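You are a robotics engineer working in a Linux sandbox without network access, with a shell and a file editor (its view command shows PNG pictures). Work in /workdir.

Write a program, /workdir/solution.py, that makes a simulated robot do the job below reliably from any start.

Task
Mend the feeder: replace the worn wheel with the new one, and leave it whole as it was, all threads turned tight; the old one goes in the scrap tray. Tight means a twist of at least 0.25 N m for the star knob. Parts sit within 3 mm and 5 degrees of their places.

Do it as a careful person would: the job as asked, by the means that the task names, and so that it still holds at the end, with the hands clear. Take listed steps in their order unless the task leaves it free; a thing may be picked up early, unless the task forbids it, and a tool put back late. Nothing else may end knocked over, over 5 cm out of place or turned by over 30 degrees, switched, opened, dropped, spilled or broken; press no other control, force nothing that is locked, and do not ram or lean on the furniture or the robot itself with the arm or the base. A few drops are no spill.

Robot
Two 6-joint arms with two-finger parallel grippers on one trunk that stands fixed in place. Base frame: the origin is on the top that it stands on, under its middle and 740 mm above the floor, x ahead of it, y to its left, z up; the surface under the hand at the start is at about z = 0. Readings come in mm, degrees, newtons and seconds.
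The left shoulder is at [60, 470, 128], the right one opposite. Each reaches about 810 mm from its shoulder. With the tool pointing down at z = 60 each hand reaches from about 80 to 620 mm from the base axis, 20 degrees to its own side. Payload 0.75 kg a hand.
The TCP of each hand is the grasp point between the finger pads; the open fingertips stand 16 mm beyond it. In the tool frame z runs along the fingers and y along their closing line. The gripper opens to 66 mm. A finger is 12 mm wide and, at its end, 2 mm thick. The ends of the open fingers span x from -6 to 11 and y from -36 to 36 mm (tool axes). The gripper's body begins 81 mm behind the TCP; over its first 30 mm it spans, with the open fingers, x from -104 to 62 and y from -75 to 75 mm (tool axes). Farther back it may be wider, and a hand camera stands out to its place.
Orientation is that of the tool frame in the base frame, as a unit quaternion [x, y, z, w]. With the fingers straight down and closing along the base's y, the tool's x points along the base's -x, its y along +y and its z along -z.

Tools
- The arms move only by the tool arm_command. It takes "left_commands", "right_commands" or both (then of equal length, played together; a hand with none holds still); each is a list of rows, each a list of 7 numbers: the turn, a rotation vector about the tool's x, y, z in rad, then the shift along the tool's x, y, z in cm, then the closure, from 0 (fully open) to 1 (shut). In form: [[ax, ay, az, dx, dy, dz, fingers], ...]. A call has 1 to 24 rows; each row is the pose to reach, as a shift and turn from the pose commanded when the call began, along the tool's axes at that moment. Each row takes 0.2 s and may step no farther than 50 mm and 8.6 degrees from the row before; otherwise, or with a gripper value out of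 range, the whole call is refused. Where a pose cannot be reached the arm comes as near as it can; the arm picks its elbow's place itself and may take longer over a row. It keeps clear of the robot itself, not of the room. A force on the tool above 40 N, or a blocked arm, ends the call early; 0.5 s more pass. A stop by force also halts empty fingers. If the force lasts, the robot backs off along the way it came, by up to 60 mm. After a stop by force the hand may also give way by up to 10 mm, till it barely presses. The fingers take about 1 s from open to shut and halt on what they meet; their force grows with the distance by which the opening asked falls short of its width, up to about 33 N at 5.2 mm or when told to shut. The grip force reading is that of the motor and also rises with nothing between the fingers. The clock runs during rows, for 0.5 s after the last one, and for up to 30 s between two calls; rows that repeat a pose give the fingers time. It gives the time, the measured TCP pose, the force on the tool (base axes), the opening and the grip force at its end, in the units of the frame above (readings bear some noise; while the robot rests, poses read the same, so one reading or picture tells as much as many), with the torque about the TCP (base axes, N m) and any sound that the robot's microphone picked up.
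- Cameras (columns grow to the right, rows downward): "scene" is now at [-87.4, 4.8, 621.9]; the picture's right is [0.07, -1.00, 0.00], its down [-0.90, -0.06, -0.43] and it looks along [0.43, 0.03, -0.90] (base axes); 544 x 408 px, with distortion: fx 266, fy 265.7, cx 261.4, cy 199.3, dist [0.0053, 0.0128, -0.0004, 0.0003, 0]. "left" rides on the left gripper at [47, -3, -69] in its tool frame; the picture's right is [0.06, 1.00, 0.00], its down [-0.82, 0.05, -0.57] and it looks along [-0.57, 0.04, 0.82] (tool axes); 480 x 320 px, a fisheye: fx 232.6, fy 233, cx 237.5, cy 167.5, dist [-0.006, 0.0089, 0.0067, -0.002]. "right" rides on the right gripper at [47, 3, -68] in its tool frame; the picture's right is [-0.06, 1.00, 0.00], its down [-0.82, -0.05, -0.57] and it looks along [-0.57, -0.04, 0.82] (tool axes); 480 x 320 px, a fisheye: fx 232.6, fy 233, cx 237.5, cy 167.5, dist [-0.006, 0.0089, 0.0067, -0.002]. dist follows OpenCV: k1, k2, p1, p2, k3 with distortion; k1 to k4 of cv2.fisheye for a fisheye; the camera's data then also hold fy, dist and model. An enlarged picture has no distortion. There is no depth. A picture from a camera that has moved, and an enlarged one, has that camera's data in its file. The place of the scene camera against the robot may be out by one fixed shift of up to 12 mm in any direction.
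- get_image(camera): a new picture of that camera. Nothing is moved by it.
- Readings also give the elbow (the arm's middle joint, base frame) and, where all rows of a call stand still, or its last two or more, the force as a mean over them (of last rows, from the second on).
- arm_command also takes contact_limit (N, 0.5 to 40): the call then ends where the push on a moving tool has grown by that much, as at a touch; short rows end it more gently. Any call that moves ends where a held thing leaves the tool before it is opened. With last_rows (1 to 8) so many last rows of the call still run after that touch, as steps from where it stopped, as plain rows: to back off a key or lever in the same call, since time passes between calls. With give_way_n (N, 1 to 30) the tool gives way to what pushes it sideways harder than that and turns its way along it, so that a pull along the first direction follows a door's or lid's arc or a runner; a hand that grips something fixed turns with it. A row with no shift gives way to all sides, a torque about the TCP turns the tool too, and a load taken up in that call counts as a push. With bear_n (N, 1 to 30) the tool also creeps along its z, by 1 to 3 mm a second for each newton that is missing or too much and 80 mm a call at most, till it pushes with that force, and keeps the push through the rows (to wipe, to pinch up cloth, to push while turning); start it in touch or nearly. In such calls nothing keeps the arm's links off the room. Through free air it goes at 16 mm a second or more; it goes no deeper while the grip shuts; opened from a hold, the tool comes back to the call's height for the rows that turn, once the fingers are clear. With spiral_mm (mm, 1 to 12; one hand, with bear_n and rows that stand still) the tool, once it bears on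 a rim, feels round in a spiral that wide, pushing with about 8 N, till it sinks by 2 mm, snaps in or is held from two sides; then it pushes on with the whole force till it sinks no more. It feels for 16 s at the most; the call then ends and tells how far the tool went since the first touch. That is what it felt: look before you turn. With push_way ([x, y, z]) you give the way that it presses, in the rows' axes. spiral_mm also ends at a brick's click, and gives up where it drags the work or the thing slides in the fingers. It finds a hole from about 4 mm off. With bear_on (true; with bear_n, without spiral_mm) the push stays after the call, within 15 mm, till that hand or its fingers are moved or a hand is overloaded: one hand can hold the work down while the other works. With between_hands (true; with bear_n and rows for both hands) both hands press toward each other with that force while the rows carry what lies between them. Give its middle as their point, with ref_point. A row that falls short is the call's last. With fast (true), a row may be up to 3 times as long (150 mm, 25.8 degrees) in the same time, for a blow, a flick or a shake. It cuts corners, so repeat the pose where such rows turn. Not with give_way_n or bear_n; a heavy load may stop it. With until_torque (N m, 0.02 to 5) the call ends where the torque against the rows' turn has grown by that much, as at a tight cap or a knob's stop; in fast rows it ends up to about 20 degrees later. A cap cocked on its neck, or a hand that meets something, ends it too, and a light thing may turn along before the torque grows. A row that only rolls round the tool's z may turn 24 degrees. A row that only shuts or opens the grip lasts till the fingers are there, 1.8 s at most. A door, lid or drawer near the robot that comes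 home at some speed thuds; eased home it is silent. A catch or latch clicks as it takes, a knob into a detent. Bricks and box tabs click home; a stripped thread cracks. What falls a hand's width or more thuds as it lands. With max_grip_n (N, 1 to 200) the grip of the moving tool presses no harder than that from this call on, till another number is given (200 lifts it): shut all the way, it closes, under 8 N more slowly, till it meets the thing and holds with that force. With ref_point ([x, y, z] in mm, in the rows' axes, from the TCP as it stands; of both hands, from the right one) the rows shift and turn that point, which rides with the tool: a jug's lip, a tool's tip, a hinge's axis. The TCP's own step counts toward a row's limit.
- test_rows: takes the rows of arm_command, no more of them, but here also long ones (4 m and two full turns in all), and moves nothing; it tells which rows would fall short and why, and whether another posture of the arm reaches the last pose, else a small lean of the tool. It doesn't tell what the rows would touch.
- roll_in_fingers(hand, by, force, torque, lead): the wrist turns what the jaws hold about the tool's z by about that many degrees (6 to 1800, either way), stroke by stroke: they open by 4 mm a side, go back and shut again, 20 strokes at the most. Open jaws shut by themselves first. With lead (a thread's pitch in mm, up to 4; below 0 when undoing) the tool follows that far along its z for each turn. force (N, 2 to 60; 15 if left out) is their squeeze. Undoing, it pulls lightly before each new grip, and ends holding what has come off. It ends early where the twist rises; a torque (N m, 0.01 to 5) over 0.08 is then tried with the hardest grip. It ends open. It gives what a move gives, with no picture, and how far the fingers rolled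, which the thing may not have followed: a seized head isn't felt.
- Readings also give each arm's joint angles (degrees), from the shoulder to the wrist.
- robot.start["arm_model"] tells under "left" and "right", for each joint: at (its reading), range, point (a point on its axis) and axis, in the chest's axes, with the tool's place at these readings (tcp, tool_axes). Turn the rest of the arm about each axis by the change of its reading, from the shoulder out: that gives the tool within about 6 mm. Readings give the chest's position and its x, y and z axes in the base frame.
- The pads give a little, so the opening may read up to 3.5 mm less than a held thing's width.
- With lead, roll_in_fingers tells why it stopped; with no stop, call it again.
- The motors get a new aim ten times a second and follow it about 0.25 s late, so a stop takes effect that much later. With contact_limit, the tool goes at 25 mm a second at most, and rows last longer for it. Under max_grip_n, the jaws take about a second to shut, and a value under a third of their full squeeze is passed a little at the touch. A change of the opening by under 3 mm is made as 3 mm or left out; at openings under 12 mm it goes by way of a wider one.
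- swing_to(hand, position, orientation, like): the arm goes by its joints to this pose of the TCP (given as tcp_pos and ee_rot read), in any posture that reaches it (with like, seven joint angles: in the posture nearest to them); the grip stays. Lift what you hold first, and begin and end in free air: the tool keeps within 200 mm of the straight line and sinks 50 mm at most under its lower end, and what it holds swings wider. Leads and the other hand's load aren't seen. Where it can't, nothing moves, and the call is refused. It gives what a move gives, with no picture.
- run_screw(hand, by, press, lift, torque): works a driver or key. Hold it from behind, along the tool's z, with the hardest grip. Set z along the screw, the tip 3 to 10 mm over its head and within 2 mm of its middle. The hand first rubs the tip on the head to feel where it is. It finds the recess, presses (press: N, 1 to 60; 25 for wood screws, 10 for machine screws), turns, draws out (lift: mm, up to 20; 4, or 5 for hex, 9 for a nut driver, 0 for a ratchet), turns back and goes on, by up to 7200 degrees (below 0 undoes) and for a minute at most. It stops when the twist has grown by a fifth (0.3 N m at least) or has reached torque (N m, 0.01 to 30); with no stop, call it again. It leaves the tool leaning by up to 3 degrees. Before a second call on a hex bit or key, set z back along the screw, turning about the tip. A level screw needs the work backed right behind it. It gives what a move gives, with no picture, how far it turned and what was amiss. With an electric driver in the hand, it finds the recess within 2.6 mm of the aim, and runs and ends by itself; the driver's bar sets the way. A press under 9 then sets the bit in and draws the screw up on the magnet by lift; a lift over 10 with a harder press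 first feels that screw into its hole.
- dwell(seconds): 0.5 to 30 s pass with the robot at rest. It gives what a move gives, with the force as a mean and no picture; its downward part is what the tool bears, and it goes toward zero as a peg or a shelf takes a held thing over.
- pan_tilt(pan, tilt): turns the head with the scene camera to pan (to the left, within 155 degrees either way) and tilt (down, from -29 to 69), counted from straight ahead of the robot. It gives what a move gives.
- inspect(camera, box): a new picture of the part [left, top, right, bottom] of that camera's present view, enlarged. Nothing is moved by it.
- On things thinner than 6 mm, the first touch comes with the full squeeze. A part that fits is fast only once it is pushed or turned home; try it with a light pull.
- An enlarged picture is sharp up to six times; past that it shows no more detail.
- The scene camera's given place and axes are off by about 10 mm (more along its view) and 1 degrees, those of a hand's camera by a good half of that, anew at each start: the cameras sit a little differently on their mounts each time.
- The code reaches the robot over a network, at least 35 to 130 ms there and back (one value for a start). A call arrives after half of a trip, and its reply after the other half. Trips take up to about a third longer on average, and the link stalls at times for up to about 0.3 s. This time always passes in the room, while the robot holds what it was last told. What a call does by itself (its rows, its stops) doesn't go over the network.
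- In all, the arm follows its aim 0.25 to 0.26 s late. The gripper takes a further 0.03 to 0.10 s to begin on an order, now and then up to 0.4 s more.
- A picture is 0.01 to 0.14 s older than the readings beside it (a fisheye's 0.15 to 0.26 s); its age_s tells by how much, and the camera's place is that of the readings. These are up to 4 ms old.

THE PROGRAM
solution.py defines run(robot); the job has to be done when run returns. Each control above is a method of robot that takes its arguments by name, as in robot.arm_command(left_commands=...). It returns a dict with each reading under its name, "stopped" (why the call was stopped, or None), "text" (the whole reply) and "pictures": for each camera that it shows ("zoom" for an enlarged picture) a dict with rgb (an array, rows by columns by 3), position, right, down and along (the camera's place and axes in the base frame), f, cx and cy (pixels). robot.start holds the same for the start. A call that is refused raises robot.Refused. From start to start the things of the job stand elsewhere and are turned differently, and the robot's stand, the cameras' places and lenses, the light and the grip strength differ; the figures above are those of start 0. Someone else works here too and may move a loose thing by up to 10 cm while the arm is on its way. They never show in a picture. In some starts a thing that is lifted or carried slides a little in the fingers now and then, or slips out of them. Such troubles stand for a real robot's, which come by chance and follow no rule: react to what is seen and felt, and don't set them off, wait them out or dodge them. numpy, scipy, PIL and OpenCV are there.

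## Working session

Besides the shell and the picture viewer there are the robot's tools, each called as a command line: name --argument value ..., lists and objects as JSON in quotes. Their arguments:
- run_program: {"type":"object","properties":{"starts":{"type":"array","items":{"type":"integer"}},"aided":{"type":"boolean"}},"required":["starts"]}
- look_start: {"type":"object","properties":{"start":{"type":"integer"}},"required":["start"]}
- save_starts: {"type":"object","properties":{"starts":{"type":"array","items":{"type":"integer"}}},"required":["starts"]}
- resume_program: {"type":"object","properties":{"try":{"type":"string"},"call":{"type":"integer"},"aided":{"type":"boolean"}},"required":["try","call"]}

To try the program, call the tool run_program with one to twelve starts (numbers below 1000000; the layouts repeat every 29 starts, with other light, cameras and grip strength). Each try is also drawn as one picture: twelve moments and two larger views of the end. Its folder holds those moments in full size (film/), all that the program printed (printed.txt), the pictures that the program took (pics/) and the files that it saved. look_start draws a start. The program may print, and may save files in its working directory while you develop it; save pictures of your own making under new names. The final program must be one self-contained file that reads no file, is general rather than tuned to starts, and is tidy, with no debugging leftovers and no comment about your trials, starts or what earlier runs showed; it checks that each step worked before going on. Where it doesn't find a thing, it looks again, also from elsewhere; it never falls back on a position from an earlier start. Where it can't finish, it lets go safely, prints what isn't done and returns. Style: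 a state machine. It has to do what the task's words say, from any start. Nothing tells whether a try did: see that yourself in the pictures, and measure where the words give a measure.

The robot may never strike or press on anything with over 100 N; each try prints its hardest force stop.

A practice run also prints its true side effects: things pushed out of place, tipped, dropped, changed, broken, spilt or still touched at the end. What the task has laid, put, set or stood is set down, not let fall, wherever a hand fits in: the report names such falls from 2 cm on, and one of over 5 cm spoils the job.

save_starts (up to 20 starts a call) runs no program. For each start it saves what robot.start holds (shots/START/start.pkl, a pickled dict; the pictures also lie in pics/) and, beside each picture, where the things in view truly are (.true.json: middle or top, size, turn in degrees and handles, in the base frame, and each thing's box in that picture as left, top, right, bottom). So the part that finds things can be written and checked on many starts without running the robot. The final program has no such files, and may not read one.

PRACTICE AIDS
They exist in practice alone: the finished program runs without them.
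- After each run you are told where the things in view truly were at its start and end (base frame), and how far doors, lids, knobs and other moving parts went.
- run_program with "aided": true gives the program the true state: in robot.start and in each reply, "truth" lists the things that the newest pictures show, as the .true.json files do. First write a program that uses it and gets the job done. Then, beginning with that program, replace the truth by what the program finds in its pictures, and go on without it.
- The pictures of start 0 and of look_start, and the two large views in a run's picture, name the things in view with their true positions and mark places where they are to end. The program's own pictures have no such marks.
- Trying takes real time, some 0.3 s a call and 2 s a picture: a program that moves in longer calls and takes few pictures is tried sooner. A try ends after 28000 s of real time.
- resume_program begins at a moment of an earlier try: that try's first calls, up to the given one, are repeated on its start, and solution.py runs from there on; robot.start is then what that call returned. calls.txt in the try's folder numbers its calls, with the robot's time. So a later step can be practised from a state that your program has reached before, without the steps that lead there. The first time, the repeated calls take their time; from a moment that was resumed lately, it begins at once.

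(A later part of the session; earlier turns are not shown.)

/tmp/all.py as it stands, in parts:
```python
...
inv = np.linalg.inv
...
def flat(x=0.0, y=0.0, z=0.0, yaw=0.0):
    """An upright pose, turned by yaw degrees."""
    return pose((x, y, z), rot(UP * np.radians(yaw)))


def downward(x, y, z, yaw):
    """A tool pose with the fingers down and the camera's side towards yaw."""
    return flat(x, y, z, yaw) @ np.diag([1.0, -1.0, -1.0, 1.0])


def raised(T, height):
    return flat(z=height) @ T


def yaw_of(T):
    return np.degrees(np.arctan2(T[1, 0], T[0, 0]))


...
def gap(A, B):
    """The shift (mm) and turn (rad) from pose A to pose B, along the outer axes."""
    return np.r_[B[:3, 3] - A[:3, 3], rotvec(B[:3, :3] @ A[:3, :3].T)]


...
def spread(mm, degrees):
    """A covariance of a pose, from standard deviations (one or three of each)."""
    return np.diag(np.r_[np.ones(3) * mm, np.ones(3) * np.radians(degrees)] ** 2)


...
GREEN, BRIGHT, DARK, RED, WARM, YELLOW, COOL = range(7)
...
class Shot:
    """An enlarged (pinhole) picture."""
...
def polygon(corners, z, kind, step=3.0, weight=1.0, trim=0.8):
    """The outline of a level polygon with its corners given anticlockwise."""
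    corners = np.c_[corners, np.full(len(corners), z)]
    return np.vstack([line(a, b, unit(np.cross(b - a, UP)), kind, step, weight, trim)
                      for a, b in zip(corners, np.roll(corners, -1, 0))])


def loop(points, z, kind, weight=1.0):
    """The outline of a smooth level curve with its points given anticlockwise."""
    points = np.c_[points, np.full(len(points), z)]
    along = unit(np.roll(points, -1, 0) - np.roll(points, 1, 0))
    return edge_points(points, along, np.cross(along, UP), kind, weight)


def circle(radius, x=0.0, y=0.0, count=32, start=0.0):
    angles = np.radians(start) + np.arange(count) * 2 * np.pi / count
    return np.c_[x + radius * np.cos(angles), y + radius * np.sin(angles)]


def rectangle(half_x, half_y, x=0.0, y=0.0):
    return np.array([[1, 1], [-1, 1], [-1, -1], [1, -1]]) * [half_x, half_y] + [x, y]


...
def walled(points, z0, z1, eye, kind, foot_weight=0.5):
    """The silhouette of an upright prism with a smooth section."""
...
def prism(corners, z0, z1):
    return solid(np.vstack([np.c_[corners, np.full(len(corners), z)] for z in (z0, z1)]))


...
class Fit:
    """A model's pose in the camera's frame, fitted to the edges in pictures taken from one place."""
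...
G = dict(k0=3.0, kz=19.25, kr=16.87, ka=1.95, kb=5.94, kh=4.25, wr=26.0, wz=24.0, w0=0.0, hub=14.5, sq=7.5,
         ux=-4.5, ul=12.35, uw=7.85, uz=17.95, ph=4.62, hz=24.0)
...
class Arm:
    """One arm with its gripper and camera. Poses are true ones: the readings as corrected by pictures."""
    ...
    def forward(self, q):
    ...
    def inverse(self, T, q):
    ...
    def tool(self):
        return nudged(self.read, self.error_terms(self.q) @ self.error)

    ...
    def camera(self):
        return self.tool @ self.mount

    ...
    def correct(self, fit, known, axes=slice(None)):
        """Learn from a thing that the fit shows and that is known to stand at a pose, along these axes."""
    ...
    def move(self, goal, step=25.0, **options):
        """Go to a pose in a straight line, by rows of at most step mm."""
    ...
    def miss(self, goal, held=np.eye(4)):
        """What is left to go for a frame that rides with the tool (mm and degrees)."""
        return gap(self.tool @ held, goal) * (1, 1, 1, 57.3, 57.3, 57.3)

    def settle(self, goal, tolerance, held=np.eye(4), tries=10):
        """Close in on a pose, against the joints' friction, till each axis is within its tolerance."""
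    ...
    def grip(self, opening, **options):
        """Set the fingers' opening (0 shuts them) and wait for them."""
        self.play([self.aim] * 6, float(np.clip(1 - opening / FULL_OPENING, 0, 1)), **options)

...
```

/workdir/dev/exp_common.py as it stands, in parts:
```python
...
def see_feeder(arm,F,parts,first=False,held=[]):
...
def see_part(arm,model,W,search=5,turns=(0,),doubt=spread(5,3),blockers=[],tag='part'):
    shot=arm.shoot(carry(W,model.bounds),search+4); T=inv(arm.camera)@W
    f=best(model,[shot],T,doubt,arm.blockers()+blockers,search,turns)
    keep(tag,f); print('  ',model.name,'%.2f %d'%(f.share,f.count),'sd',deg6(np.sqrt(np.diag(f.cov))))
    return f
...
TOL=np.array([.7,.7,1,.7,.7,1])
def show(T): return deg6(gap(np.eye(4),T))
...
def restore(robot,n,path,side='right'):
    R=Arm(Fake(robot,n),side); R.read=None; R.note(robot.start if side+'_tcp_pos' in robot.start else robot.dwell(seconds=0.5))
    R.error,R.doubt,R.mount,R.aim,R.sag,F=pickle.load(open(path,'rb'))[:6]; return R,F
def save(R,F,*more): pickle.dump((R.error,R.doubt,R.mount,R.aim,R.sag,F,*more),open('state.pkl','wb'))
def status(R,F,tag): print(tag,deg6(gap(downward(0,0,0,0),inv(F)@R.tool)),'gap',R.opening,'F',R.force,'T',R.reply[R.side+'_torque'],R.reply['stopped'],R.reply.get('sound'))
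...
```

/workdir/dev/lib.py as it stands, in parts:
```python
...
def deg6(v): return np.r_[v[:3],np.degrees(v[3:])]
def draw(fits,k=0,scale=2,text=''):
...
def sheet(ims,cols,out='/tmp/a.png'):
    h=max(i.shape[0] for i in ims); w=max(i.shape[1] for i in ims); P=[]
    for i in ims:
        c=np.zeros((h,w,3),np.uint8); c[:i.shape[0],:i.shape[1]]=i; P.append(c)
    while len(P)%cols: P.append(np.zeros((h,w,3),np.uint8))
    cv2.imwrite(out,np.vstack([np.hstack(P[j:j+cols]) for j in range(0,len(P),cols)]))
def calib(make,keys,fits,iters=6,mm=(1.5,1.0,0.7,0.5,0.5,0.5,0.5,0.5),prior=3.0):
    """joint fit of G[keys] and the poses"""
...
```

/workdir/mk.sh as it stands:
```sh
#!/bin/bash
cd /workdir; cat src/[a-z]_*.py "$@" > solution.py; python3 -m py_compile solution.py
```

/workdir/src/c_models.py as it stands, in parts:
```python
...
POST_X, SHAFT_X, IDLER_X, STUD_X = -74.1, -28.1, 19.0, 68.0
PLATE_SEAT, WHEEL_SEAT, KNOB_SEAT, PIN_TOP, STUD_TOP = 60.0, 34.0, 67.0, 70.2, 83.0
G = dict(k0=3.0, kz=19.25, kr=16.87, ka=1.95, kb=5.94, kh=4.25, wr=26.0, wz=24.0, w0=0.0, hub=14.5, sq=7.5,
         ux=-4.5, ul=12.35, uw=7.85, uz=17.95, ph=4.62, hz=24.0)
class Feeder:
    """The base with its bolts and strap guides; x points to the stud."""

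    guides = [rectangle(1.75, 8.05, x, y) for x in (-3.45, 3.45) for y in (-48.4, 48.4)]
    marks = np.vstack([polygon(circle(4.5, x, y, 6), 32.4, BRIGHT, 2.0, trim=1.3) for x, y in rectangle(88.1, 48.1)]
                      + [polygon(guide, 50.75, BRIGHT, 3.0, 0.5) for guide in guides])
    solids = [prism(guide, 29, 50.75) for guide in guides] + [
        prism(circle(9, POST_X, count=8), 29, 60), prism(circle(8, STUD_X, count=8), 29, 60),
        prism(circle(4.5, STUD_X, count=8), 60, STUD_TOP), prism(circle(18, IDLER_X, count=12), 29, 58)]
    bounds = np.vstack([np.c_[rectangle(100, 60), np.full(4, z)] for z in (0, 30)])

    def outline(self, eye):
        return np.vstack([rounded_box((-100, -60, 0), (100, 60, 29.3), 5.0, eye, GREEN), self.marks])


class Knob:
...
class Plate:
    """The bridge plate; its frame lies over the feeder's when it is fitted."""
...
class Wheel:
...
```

View /tmp/a.png

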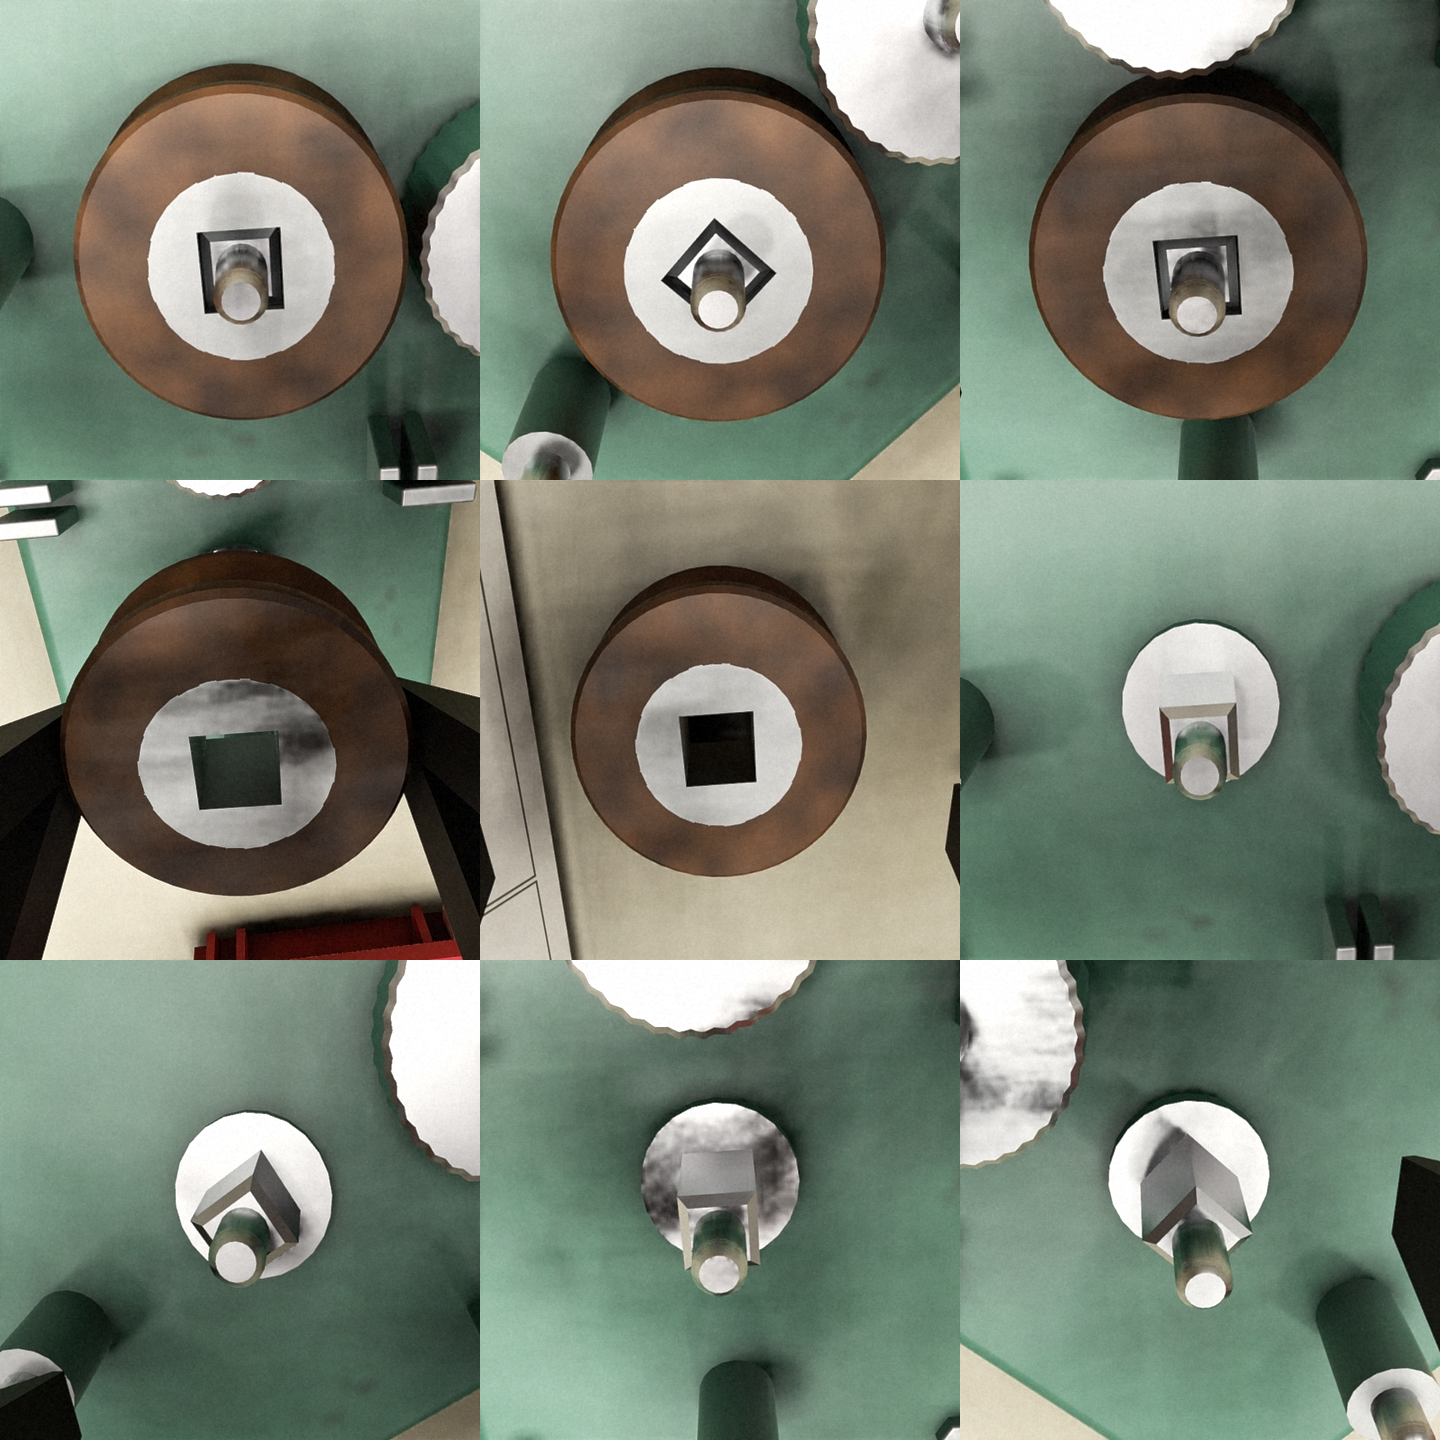

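View /tmp/b.png

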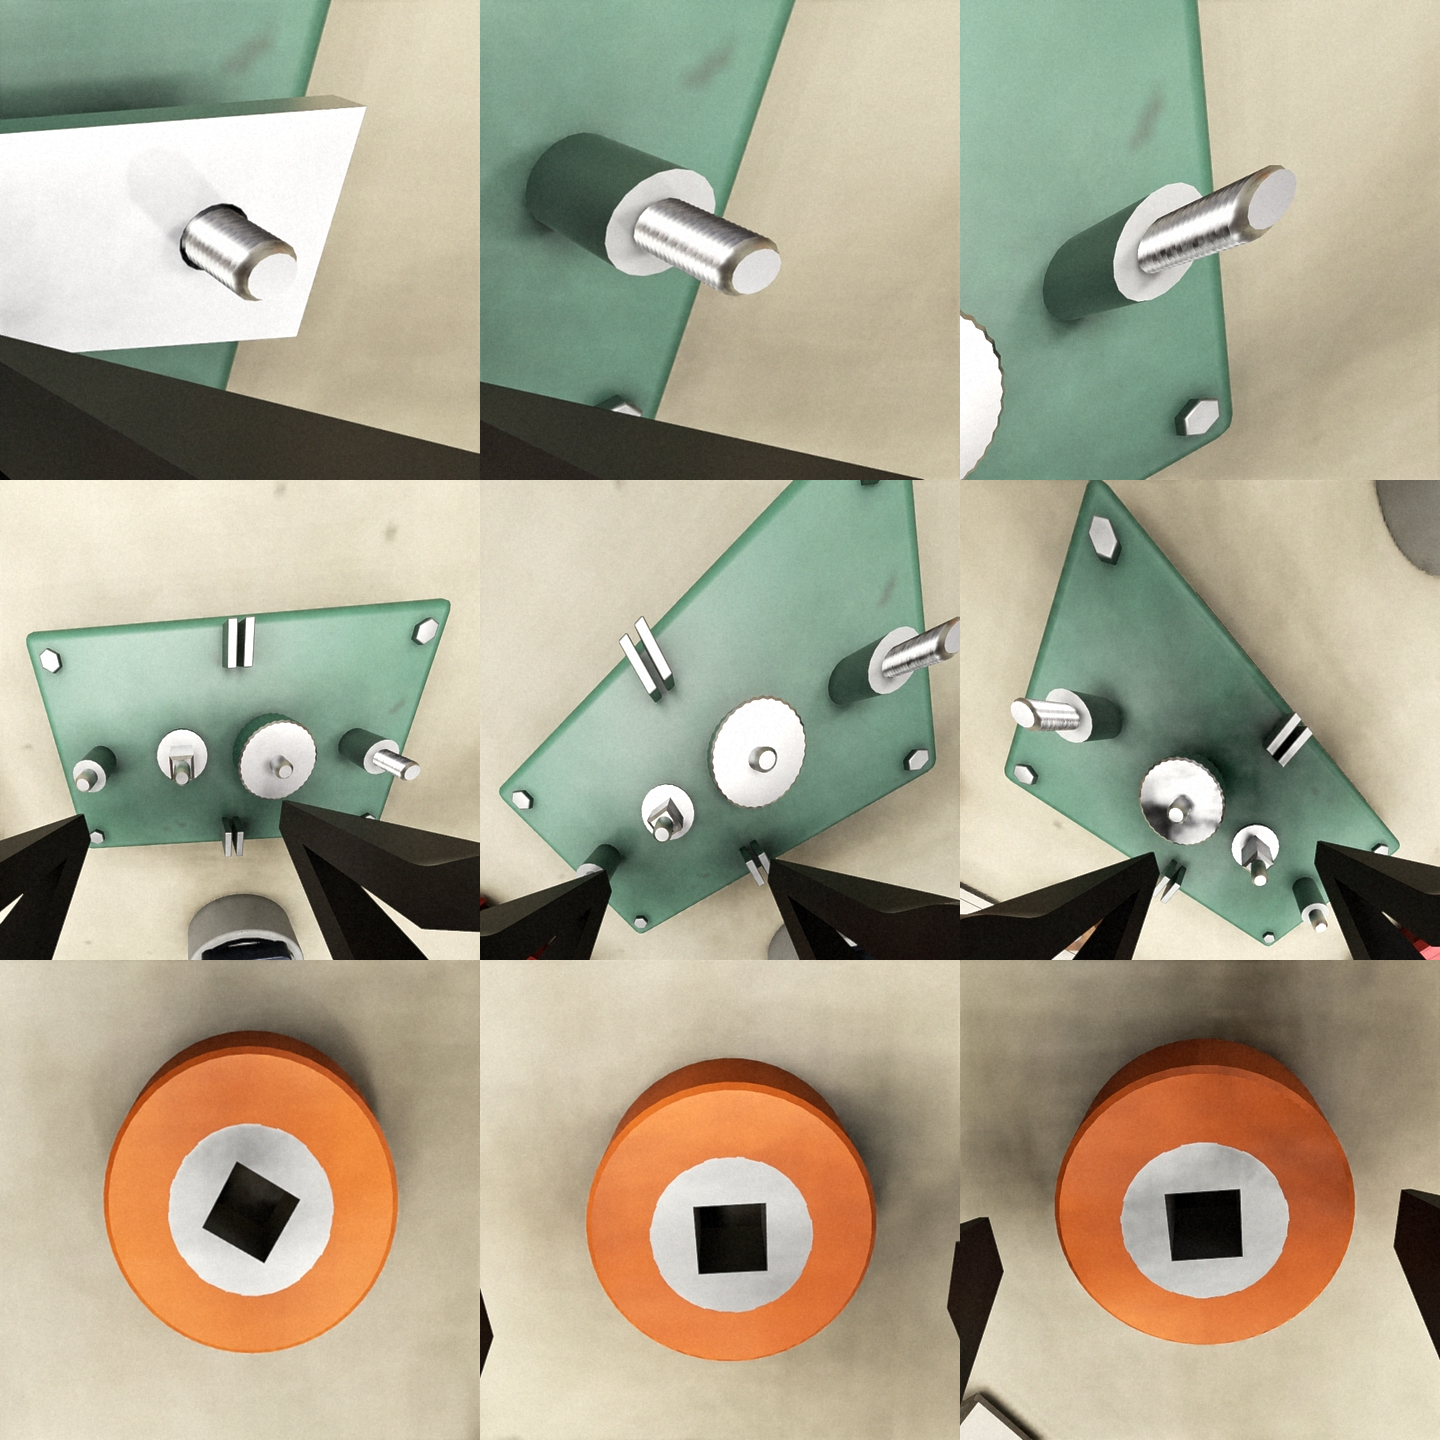

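```bash
cd /workdir && python3 - <<'E'
import json,glob
for n in range(29):
    T={}
    for f in glob.glob(f'shots/{n}/pics/*.true.json'):
        d=json.load(open(f)); d=d if isinstance(d,list) else d.get('things',d)
        for t in d:
            if 'centre' in t: T[t['name']]=t
    print(n,' '.join(f"{k.split()[0][:5]}({v['centre'][0]:.0f},{v['centre'][1]:.0f},{v['yaw']:.0f})" for k,v in sorted(T.items()) if k.split()[0] not in('bridge','star')))
print({k:v['size'] for k,v in T.items()})
E
cat > dev/t9.py <<'E'
exec(open('/workdir/dev/lib.py').read())
S=pickle.load(open('/workdir/runs/011_start0/snaps.pkl','rb'))
G.update(ch=1.5,cz=1.5,sq=6.3,hub=14)
class W2(Wheel):
    def outline(self, eye):
        top=loop(circle(G['wr']-G['ch'],count=72),24,WARM); top[:,9]=BRIGHT
        return np.vstack([walled(circle(G['wr'], count=72), G['w0'], 24-G['cz'], eye, WARM),
                          loop(circle(G['hub'], count=40), G['hz'], COOL),
                          polygon(rectangle(G['sq'], G['sq']), G['hz'], DARK, 1.3)])
fits=[]
for s in S:
    if s['tag'] in('new','worn','worntable','wornheld'):
        sh=Shot(s['pic'])
        f=Fit(W2(),[sh],s['T'],spread(10,4),s['blockers'],10,turns=range(-40,50,10)); f.s=s; fits.append(f)
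calib(W2,['w0','cz','hub','hz','sq'],fits)
for f in fits: print(f.s['tag'],deg6(gap(np.eye(4),inv(f.s['T'])@f.T)),f.share,deg6(np.sqrt(np.diag(f.cov))))
sheet([draw([f],scale=1) for f in fits],3)
E
python3 dev/t9.py
```

```text
0 leafl(478,13,-100) new(267,-178,-40) scrap(174,264,-91) strap(180,-6,-97) worn(184,22,-97)
1 leafl(578,-40,-91) new(237,-209,-149) scrap(147,194,-83) strap(346,-7,-85) worn(344,21,-85)
2 leafl(437,-110,-92) new(188,-271,-33) strap(229,-100,-94) suppl(540,-575,-86) tape(550,455,0) worn(232,-72,-94)
3 leafl(499,-109,-81) new(137,-321,84) scrap(181,214,-118) strap(180,-68,-68) suppl(540,-575,-86) worn(170,-42,-68)
4 leafl(531,154,-81) new(260,-137,-46) scrap(236,354,-117) strap(194,83,-118) worn(207,108,-118)
5 leafl(521,-49,-96) new(412,-341,-161) strap(203,-139,-96) suppl(590,-575,-86) tape(600,455,0) worn(206,-111,-96)
6 leafl(533,92,-84) new(376,-182,-146) scrap(215,290,-88) strap(157,-19,-106) worn(164,8,-106)
7 leafl(478,-50,-94) new(123,-124,118) scrap(136,130,-92) strap(263,-103,-107) suppl(540,-575,-86) worn(271,-76,-107)
8 leafl(557,66,-87) new(314,-200,25) scrap(351,217,-97) strap(329,-7,-114) worn(341,18,-114)
9 leafl(491,-34,-93) new(225,-154,-57) scrap(273,308,-89) strap(193,51,-122) worn(208,75,-122)
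10 leafl(505,-128,-101) new(283,-201,3) scrap(260,235,-86) strap(183,-31,-40) worn(162,-12,-40)
11 leafl(563,-75,-90) new(150,40,-136) scrap(242,309,-94) strap(329,21,-62) tape(600,555,0) worn(315,46,-62)
12 leafl(449,-53,-95) new(279,-1,-61) scrap(222,254,-69) strap(141,-49,-91) worn(141,-21,-91)
13 leafl(548,10,-91) new(229,-342,88) scrap(237,241,-101) strap(307,-45,-41) suppl(590,-525,-86) worn(286,-27,-41)
14 leafl(510,96,-94) new(268,-175,-52) scrap(223,247,-67) strap(203,-33,-169) worn(230,-28,-169)
15 leafl(416,-157,-106) new(87,-287,175) scrap(267,228,-79) strap(151,1,-98) worn(155,28,-98)
16 leafl(545,-111,-94) new(171,-200,-146) scrap(220,197,-71) strap(309,-83,-82) suppl(590,-575,-86) worn(305,-55,-82)
17 leafl(476,-105,-87) new(206,-353,-17) scrap(151,204,-123) strap(199,-47,-53) suppl(490,-575,-86) worn(182,-24,-53)
18 leafl(516,-74,-94) new(198,-342,13) scrap(219,155,-113) strap(225,-100,-81) suppl(590,-575,-86) worn(220,-73,-81)
19 leafl(552,-9,-86) new(117,-198,3) scrap(243,232,-111) strap(344,-48,-98) suppl(590,-425,-86) worn(348,-20,-98)
20 leafl(515,-132,-84) new(276,-356,-38) scrap(264,155,-71) strap(158,-161,-176) suppl(590,-575,-86) tape(600,455,0) worn(186,-159,-176)
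21 leafl(486,-52,-82) new(108,-159,144) scrap(232,188,-115) strap(261,-45,-103) worn(267,-18,-103)
22 leafl(461,-189,-82) new(199,-257,134) scrap(142,187,-76) strap(213,-57,-102) worn(219,-29,-102)
23 leafl(534,13,-84) new(126,-103,-2) scrap(231,269,-88) strap(285,10,-50) worn(267,31,-50)
24 leafl(465,-118,-76) new(259,-213,-26) scrap(204,267,-86) strap(193,-33,-100) worn(198,-5,-100)
25 leafl(561,15,-88) new(241,-298,-160) scrap(254,247,-115) strap(263,-31,-120) worn(278,-7,-120)
26 leafl(516,71,-95) new(348,38,-100) scrap(220,257,-80) strap(149,-79,-108) worn(158,-52,-108)
27 leafl(518,25,-82) new(203,-249,85) scrap(252,225,-85) strap(196,-36,-100) worn(201,-8,-100)
28 leafl(514,38,-91) new(86,50,-101) scrap(237,302,-83) strap(303,-67,-76) worn(296,-39,-76)
{'strap feeder': [200.0, 120.0, 83.0], 'new wheel': [52.0, 52.0, 24.0], 'bridge plate': [172.0, 32.0, 26.0], 'star knob': [38.0, 38.0, 20.0], 'worn wheel': [52.0, 52.0, 24.0], 'leaflet': [420.0, 193.0, 265.0], 'scrap tray': [170.0, 140.0, 40.0]}
0 share 0.702 w0=0.87 cz=1.65 hub=14.65 hz=23.26 sq=6.36
1 share 0.977 w0=0.50 cz=1.35 hub=14.65 hz=23.26 sq=6.36
2 share 0.975 w0=0.63 cz=1.45 hub=14.65 hz=23.26 sq=6.36
3 share 0.980 w0=0.62 cz=1.44 hub=14.65 hz=23.26 sq=6.36
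4 share 0.982 w0=0.62 cz=1.44 hub=14.65 hz=23.26 sq=6.36
5 share 0.979 w0=0.62 cz=1.45 hub=14.65 hz=23.26 sq=6.36
sd [2.04 2.04 3.   3.   3.  ]
worn [ 0.47 -0.01 -0.36 -0.1   0.14 -0.17] 1.0 [0.16 0.14 0.22 0.69 4.59 6.58]
worn [ 0.02 -0.11 -0.05  0.11 -0.03  0.28] 0.972027972027972 [0.16 0.13 0.22 0.77 4.63 6.55]
worn [-0.12 -0.08 -0.25  0.   -0.1  -0.04] 0.903448275862069 [0.17 0.13 0.27 0.84 4.65 6.53]
wornheld [ 0.82 -0.03  1.5   0.21 -0.19  0.28] 1.0 [0.12 0.08 0.23 0.71 4.61 6.55]
worntable [-0.57 -0.1  -0.57 -0.23  0.01 -7.23] 1.0 [0.16 0.11 0.21 0.64 4.64 6.54]
new [-1.33 -2.81 -0.49  0.19 -0.29 -0.2 ] 0.986013986013986 [0.19 0.18 0.29 0.64 4.62 6.55]
new [-1.62 -2.13 -0.74  0.34  0.13 -0.01] 0.9724137931034482 [0.15 0.11 0.22 0.73 4.6  6.57]
new [-1.54 -2.26 -0.61  0.07 -0.25 -0.31] 1.0 [0.14 0.09 0.2  0.7  4.57 6.58]
```

View /tmp/a.png

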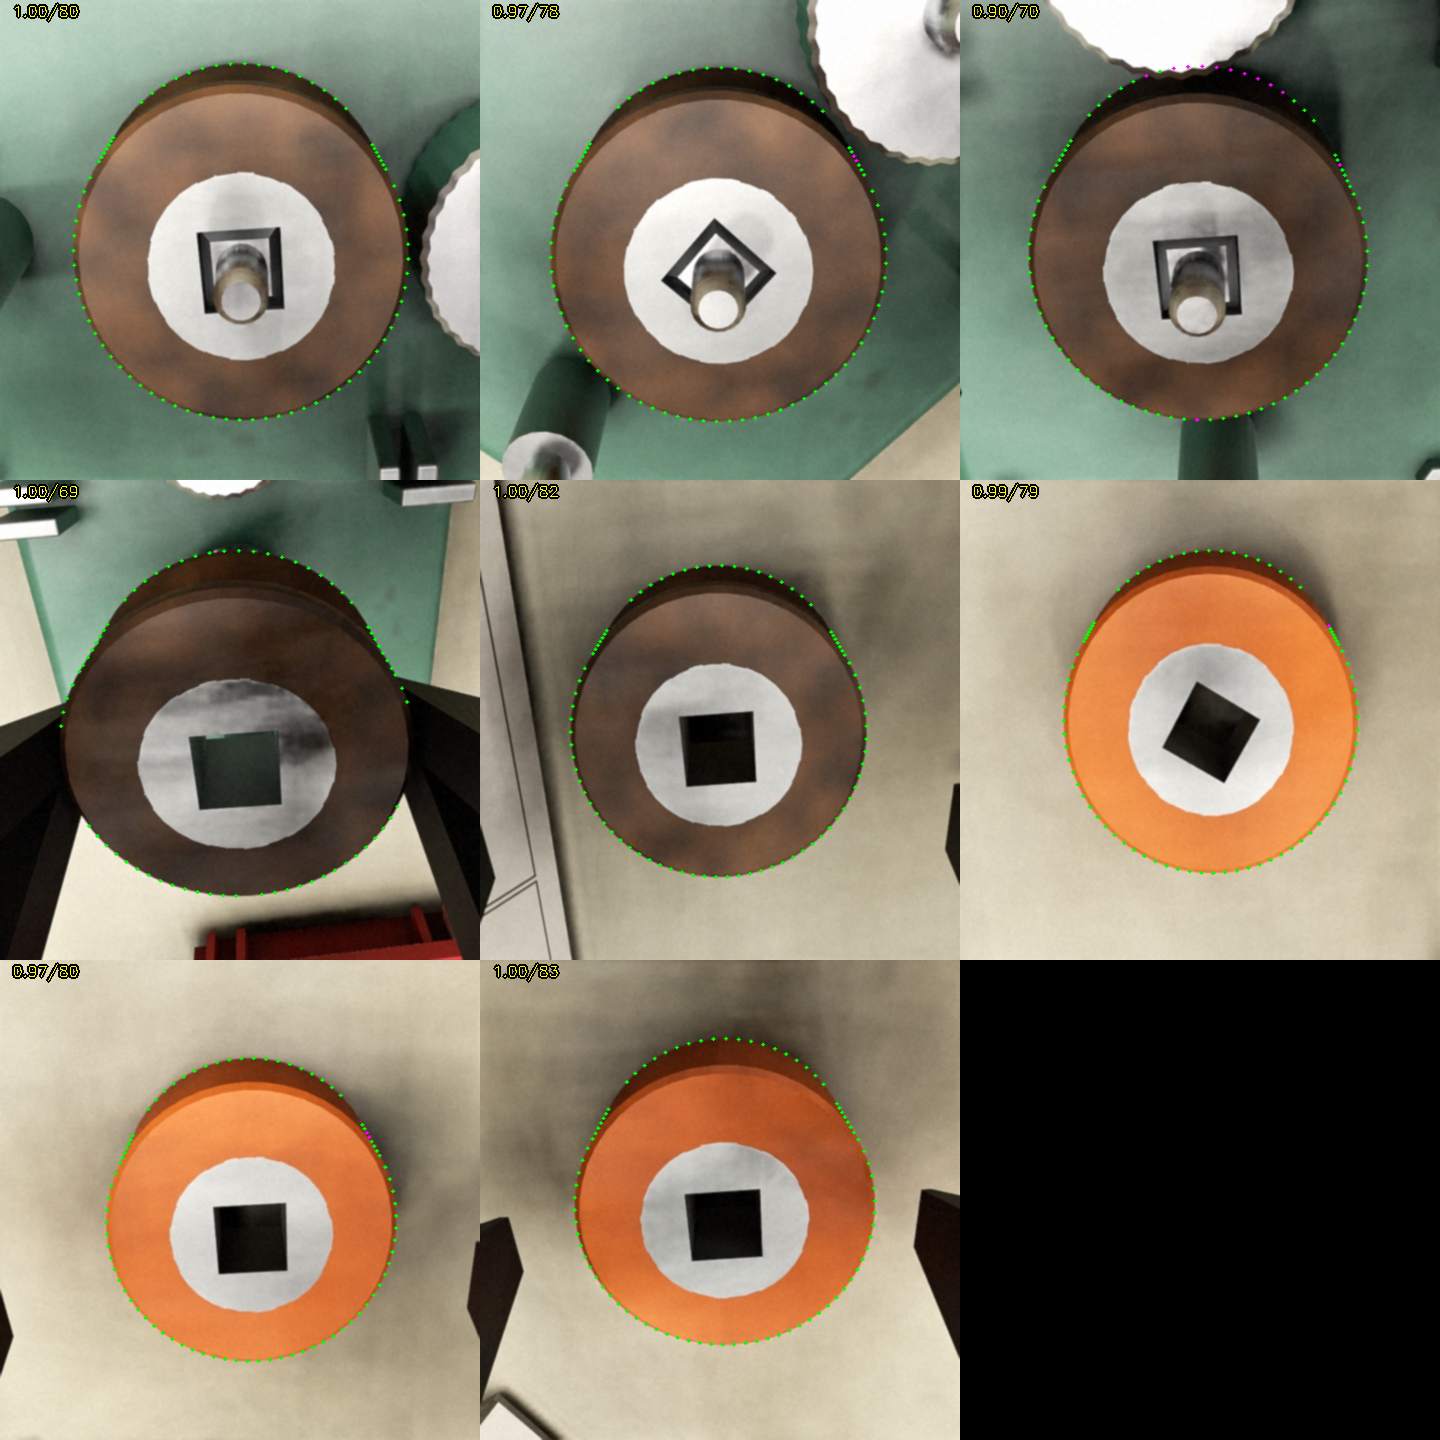

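```bash
cd /workdir && sed -i "s/calib(W2,\['w0','cz','hub','hz','sq'\],fits)/calib(W2,['w0','cz','hub','sq'],fits,prior=1.0)/; s/G.update(ch=1.5,cz=1.5,sq=6.3,hub=14)/G.update(ch=1.5,cz=1.0,sq=6.3,hub=14,w0=1.0)/" dev/t9.py && python3 dev/t9.py
```

```text
0 share 0.696 w0=0.98 cz=1.09 hub=14.65 sq=6.36
1 share 0.928 w0=0.99 cz=1.04 hub=14.55 sq=6.34
2 share 0.972 w0=1.04 cz=1.04 hub=14.56 sq=6.35
3 share 0.973 w0=1.08 cz=1.04 hub=14.57 sq=6.35
4 share 0.972 w0=1.07 cz=1.04 hub=14.58 sq=6.35
5 share 0.971 w0=1.07 cz=1.04 hub=14.58 sq=6.35
sd [0.3  0.08 0.02 0.01]
worn [ 0.49 -0.   -0.76 -0.05  0.04 -0.07] 0.9595959595959596 [0.14 0.11 0.21 0.31 0.62 0.76]
worn [ 0.02 -0.11 -0.45  0.08  0.04  0.05] 0.9225589225589226 [0.14 0.1  0.21 0.31 0.66 0.85]
worn [-0.12 -0.08 -0.64 -0.01 -0.05  0.13] 0.9090909090909091 [0.14 0.1  0.23 0.35 0.65 0.78]
wornheld [ 0.83 -0.03  1.11  0.22 -0.17  0.31] 0.9926739926739927 [0.12 0.07 0.17 0.27 0.64 0.79]
worntable [-0.56 -0.1  -0.97 -0.21 -0.02 -6.67] 1.0 [0.14 0.1  0.19 0.3  0.63 0.75]
new [-1.33 -2.82 -0.91  0.11 -0.25 -0.46] 0.9932203389830508 [0.16 0.14 0.27 0.32 0.63 0.74]
new [-1.61 -2.13 -1.15  0.35  0.05 -0.5 ] 0.9932659932659933 [0.13 0.09 0.2  0.3  0.62 0.76]
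new [-1.55 -2.28 -1.   -0.07 -0.17 -0.57] 1.0 [0.12 0.08 0.17 0.28 0.61 0.76]
```

View /tmp/a.png

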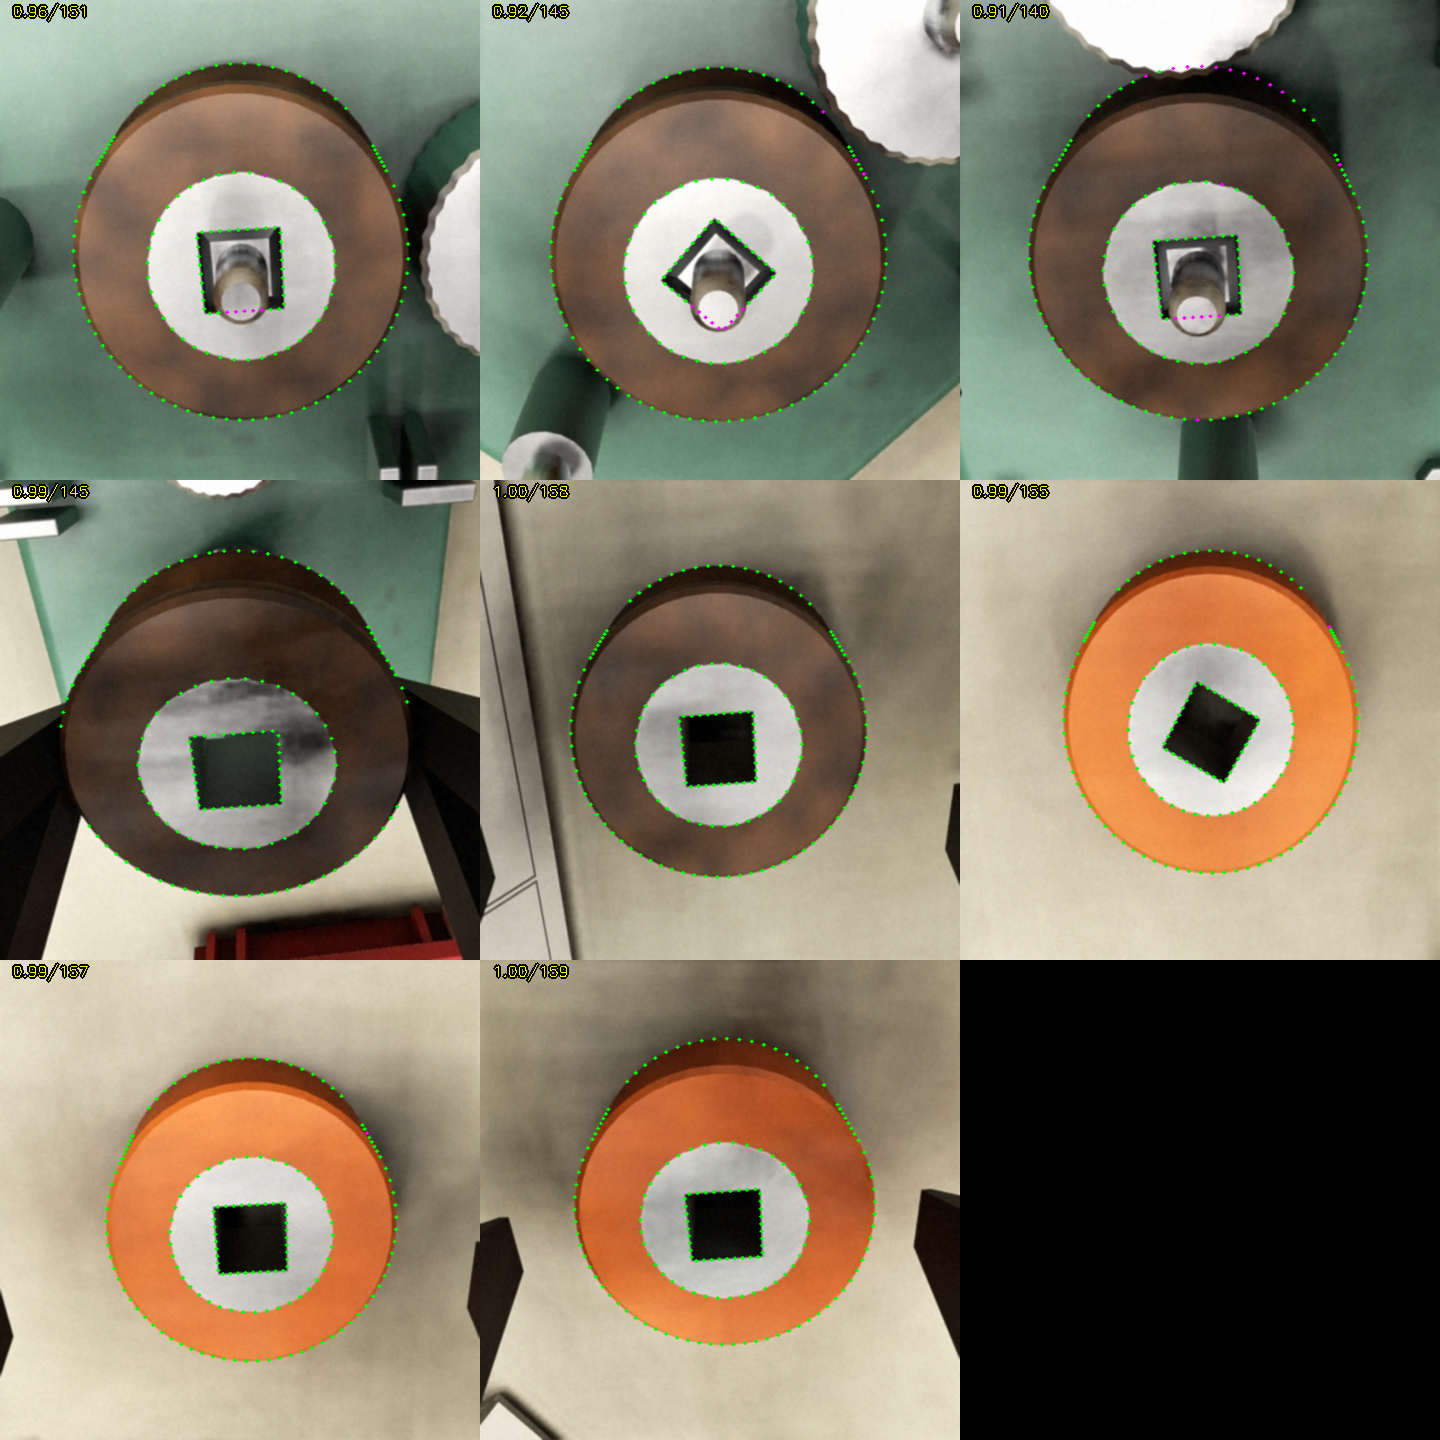

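```bash
cd /workdir && python3 - <<'E'
import re
s=open('src/c_models.py').read()
s=s.replace("wr=26.0, wz=24.0, w0=0.0, hub=14.5, sq=7.5","wr=26.0, wz=22.95, w0=1.05, hub=14.57, sq=6.35")
s=s.replace("32.4, BRIGHT","32.9, BRIGHT").replace("polygon(guide, 50.75","polygon(guide, 51.25").replace("prism(guide, 29, 50.75)","prism(guide, 29, 51.25)").replace("(-100, -60, 0), (100, 60, 29.3)","(-100, -60, 0.5), (100, 60, 29.8)").replace("70.2, 83.0","70.7, 78.0")
open('src/c_models.py','w').write(s)
E
cat >> dev/exp_common.py <<'E'
LOG=[]
_pl=Arm.play
def _play(self,aims,*a,**o):
    r=_pl(self,aims,*a,**o)
    LOG.append((self.side,self.q.copy(),self.inverse(aims[-1],self.q),np.r_[self.reply.get(self.side+'_mean force',self.force),self.reply[self.side+'_torque']],self.forward(self.q)[1],r)); pickle.dump(LOG,open('log.pkl','wb')); return r
Arm.play=_play
E
cat > dev/e5.py <<'E'
def on_table(R,model,W,turns):
    f=see_part(R,model,W,8,turns=turns); S=R.camera@f.T
    R.correct(f,flat(S[0,3],S[1,3],0,yaw_of(S)),[2,3,4]); S=R.camera@f.T; print('table',show(S)); return flat(S[0,3],S[1,3],0,yaw_of(S))
def insert(R,F,model,H,seat,entry,parts,depth):
    st=lambda t: print(t,R.miss(F@seat,H),'F',R.force,'T',R.reply['right_torque'],R.reply['stopped'],R.reply.get('sound'))
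    for h in (entry+10,entry+3):
        R.move(raised(F@seat,h)@inv(H),step=20)
        see_feeder(R,F,parts,h>entry+5,[(model,H)]); f=see_part(R,model,R.tool@H,2,doubt=spread(2,2)); H=R.mount@f.T; print('H',show(downward(0,0,0,0)@H))
    print(R.settle(raised(F@seat,entry+2),np.array([.5,.5,1.5,.5,.5,.7]),H)); st('hover')
    for h in depth:
        R.move(raised(F@seat,h)@inv(H),step=2); st('h%d'%h)
    return H
def run(robot):
    R,F=restore(robot,0,'/workdir/runs/011_start0/state.pkl')
    st=lambda t: status(R,F,t)
    R.move(downward(267,-178,70,-130))
    W=on_table(R,Wheel(),flat(267,-178,0,-130),(0,))
    G_=downward(-2.5,0,21,0); R.move(W@G_,step=8); R.settle(W@G_,TOL); R.grip(0); R.move(raised(W@G_,30),step=8)
    f=see_part(R,Wheel(),R.tool@inv(G_),3); H=R.mount@f.T; print('H',show(G_@H))
    R.move(raised(W@G_,90))
    H=insert(R,F,Wheel(),H,flat(-28.1,0,34),37,[],(32,26,22,16,8,2,-1))
    R.grip(66); R.move(raised(R.tool,50)); f=see_part(R,Wheel(),F@flat(-28.1,0,34),3); print(show(inv(F)@R.camera@f.T))
    W=flat(256,-289,0,180); G_=downward(-4.5,-2.5,27,90); R.move(raised(W@G_,90)); R.move(raised(W@G_,45))
    W=on_table(R,Plate(),W,(0,)); R.grip(40); R.move(W@G_,step=8); R.settle(W@G_,TOL); R.grip(0); R.move(raised(W@G_,30),step=8)
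    f=see_part(R,Plate(),R.tool@inv(G_),3); H=R.mount@f.T; print('H',show(G_@H))
    R.move(raised(W@G_,95))
    parts=[(Wheel,flat(-28,0,34))]
    H=insert(R,F,Plate(),H,flat(0,0,60),18,parts,(15,12,8,4,0,-2))
    R.grip(40); R.move(raised(R.tool,50)); f=see_part(R,Plate(),F@flat(0,0,60),3); print(show(inv(F)@R.camera@f.T))
    W=flat(150,-206,0,-160); G_=downward(0,0,21,0); R.move(raised(W@G_,100)); R.move(raised(W@G_,45))
    W=on_table(R,Knob(),W,range(-36,36,9)); R.grip(50); R.move(W@G_,step=8); R.settle(W@G_,TOL); R.grip(0); R.move(raised(W@G_,30),step=8)
    f=see_part(R,Knob(),R.tool@inv(G_),3,(-8,0,8)); H=R.mount@f.T; print('H',show(G_@H))
    R.move(raised(W@G_,95)); R.move(F@downward(68,0,125,0))
    parts.append((Plate,flat(z=60)))
    H=insert(R,F,Knob(),H,flat(68,0,67,72),11,parts,(10,8,6))
    save(R,F,H)
E
./mk.sh dev/exp_common.py dev/e5.py; tail -1 runs/011_start0/calls.txt
```

```text
225 258.9 s inspect
```

resume_program --try "011_start0" --call 225 --aided true

```text
start 0: the program ran to its end; ended at 388 s after 111 calls; force stops 0; side effects: fu knob is still touched; picture: runs/012_start0/film.png
truly, at the start (base frame, mm): strap feeder middle [180.0, -6.0, 42.0], turned -97.0 degrees; new wheel middle [267.0, -178.0, 12.0], turned -40.0 degrees; bridge plate middle [181.0, -4.0, 73.0], turned -97.0 degrees; star knob middle [172.0, -74.0, 77.0], turned -97.0 degrees; worn wheel middle [184.0, 22.0, 46.0], turned -97.0 degrees; scrap tray top [174.0, 264.0, 4.0], turned -91.0 degrees; leaflet middle [478.0, 13.0, 133.0], turned -100.0 degrees; scrap tray middle [174.0, 264.0, 20.0], turned -91.0 degrees
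truly, at the end (base frame, mm): strap feeder middle [180.0, -6.0, 42.0], turned -97.0 degrees; new wheel middle [183.0, 21.0, 46.0], turned -7.0 degrees; bridge plate middle [181.0, -4.0, 73.0], turned -97.0 degrees; star knob middle [174.0, -72.0, 94.0], turned -25.0 degrees; worn wheel middle [329.0, -62.0, 12.0], turned -97.0 degrees; scrap tray top [174.0, 264.0, 4.0], turned -91.0 degrees; scrap tray middle [174.0, 264.0, 20.0], turned -91.0 degrees; leaflet middle [478.0, 13.0, 133.0], turned -100.0 degrees; tape roll middle [550.0, 555.0, 24.0], turned 0.0 degrees
el 0.92 142 sd [0.16 0.11 0.22 0.35 0.64 0.73]
[-27.78   0.13  34.75  -0.01   0.09  -0.11]
   bridge plate 1.00 225 sd [0.08 0.1  0.21 0.55 0.17 0.08]
table [ 252.34 -289.19    0.01   -0.      0.26  179.78]
   bridge plate 0.84 86 sd [0.24 0.48 0.4  1.91 0.4  0.17]
H [ 0.14  1.1  -1.69  0.53 -0.45 -0.29]
  feeder 0.95 124 surprise [ 0.63 -1.38  0.05 -0.65 -0.41  0.01] sd [0.13 0.38 0.21 0.45 0.15 0.14]
   bridge plate 1.00 102 sd [0.22 0.33 0.29 1.38 0.31 0.13]
H [  3.59  -4.67 -28.66   0.05  -0.79 -90.31]
  feeder 0.96 125 surprise [-0.19  0.54 -0.25 -0.04  0.08 -0.15] sd [0.11 0.34 0.19 0.41 0.13 0.12]
   bridge plate 1.00 101 sd [0.23 0.33 0.28 1.37 0.31 0.13]
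H [  3.58  -4.83 -28.52  -0.35  -1.24 -90.35]
True
hover [ -0.1    0.03 -19.77   0.2   -0.26  -0.12] F [-0.4 -1.4 -5.4] T [0.09, -0.11, -0.02] None None
h15 [ -0.46  -0.27 -13.72  -0.02  -0.01  -0.1 ] F [0.5 0.8 2.2] T [-0.11, 0.12, -0.01] None None
h12 [-0.46  0.53 -9.42 -0.02 -0.01 -0.08] F [0.1 1.4 2.6] T [-0.11, 0.13, -0.03] None None
h8 [-0.54 -0.67 -3.07  0.21 -0.13 -0.19] F [-0.9 -3.   1.2] T [-0.07, 0.05, 0.05] None None
h4 [-0.47  0.5  -0.88  0.33  0.1  -0.29] F [ 4.3 11.8  0.1] T [-0.09, 0.07, 0.08] None None
h0 [-0.55 -0.1   0.46  0.11  0.23 -0.16] F [ 2.6 12.5  2.1] T [-0.42, -0.01, 0.09] None None
h-2 [-0.47 -0.1   0.46  0.11  0.11 -0.05] F [0.5 3.8 3.1] T [-0.41, -0.04, 0.09] None None
   bridge plate 0.95 220 sd [0.08 0.1  0.22 0.51 0.17 0.08]
[ 0.01  0.76 60.03  0.48 -0.   -0.01]
   star knob 0.93 128 sd [0.2  0.17 0.37 0.6  0.74 0.44]
table [ 148.59 -205.8    -0.01    0.21   -0.2  -160.64]
   star knob 0.89 107 sd [0.2  0.12 0.33 0.59 0.85 0.46]
H [-0.49  0.07 -0.03  0.62 -0.45  0.26]
  feeder 0.98 124 surprise [ 0.69 -0.34 -0.55  0.07 -0.03  0.  ] sd [0.16 0.45 0.3  0.49 0.22 0.17]
   star knob 0.88 105 sd [0.19 0.11 0.32 0.57 0.79 0.45]
H [ -0.46   0.08 -20.94   0.74  -0.25   0.19]
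  feeder 0.98 125 surprise [ 0.19 -0.17 -0.28 -0.09 -0.08  0.12] sd [0.14 0.37 0.26 0.42 0.19 0.15]
   star knob 0.86 103 sd [0.19 0.11 0.32 0.57 0.79 0.44]
H [ -0.48   0.06 -20.91   0.72  -0.09   0.19]
False
hover [ -1.35  -1.79 -15.15  -0.66   0.26   0.33] F [-0.1 -1.3 21.2] T [-0.02, -0.07, 0.18] None None
h10 [ -1.49  -1.81 -15.16  -0.7    0.14   0.1 ] F [ 0.4  0.6 10.1] T [-0.24, 0.14, -0.13] None None
h8 [ -1.59  -2.05 -15.2   -1.12   0.35   0.11] F [ 0.8  3.6 13.3] T [-0.33, 0.17, 0.01] None None
h6 [ -1.51  -2.1  -15.29  -1.23   0.37   0.11] F [-0.7 -0.2 15.6] T [-0.38, 0.14, -0.05] None None
```

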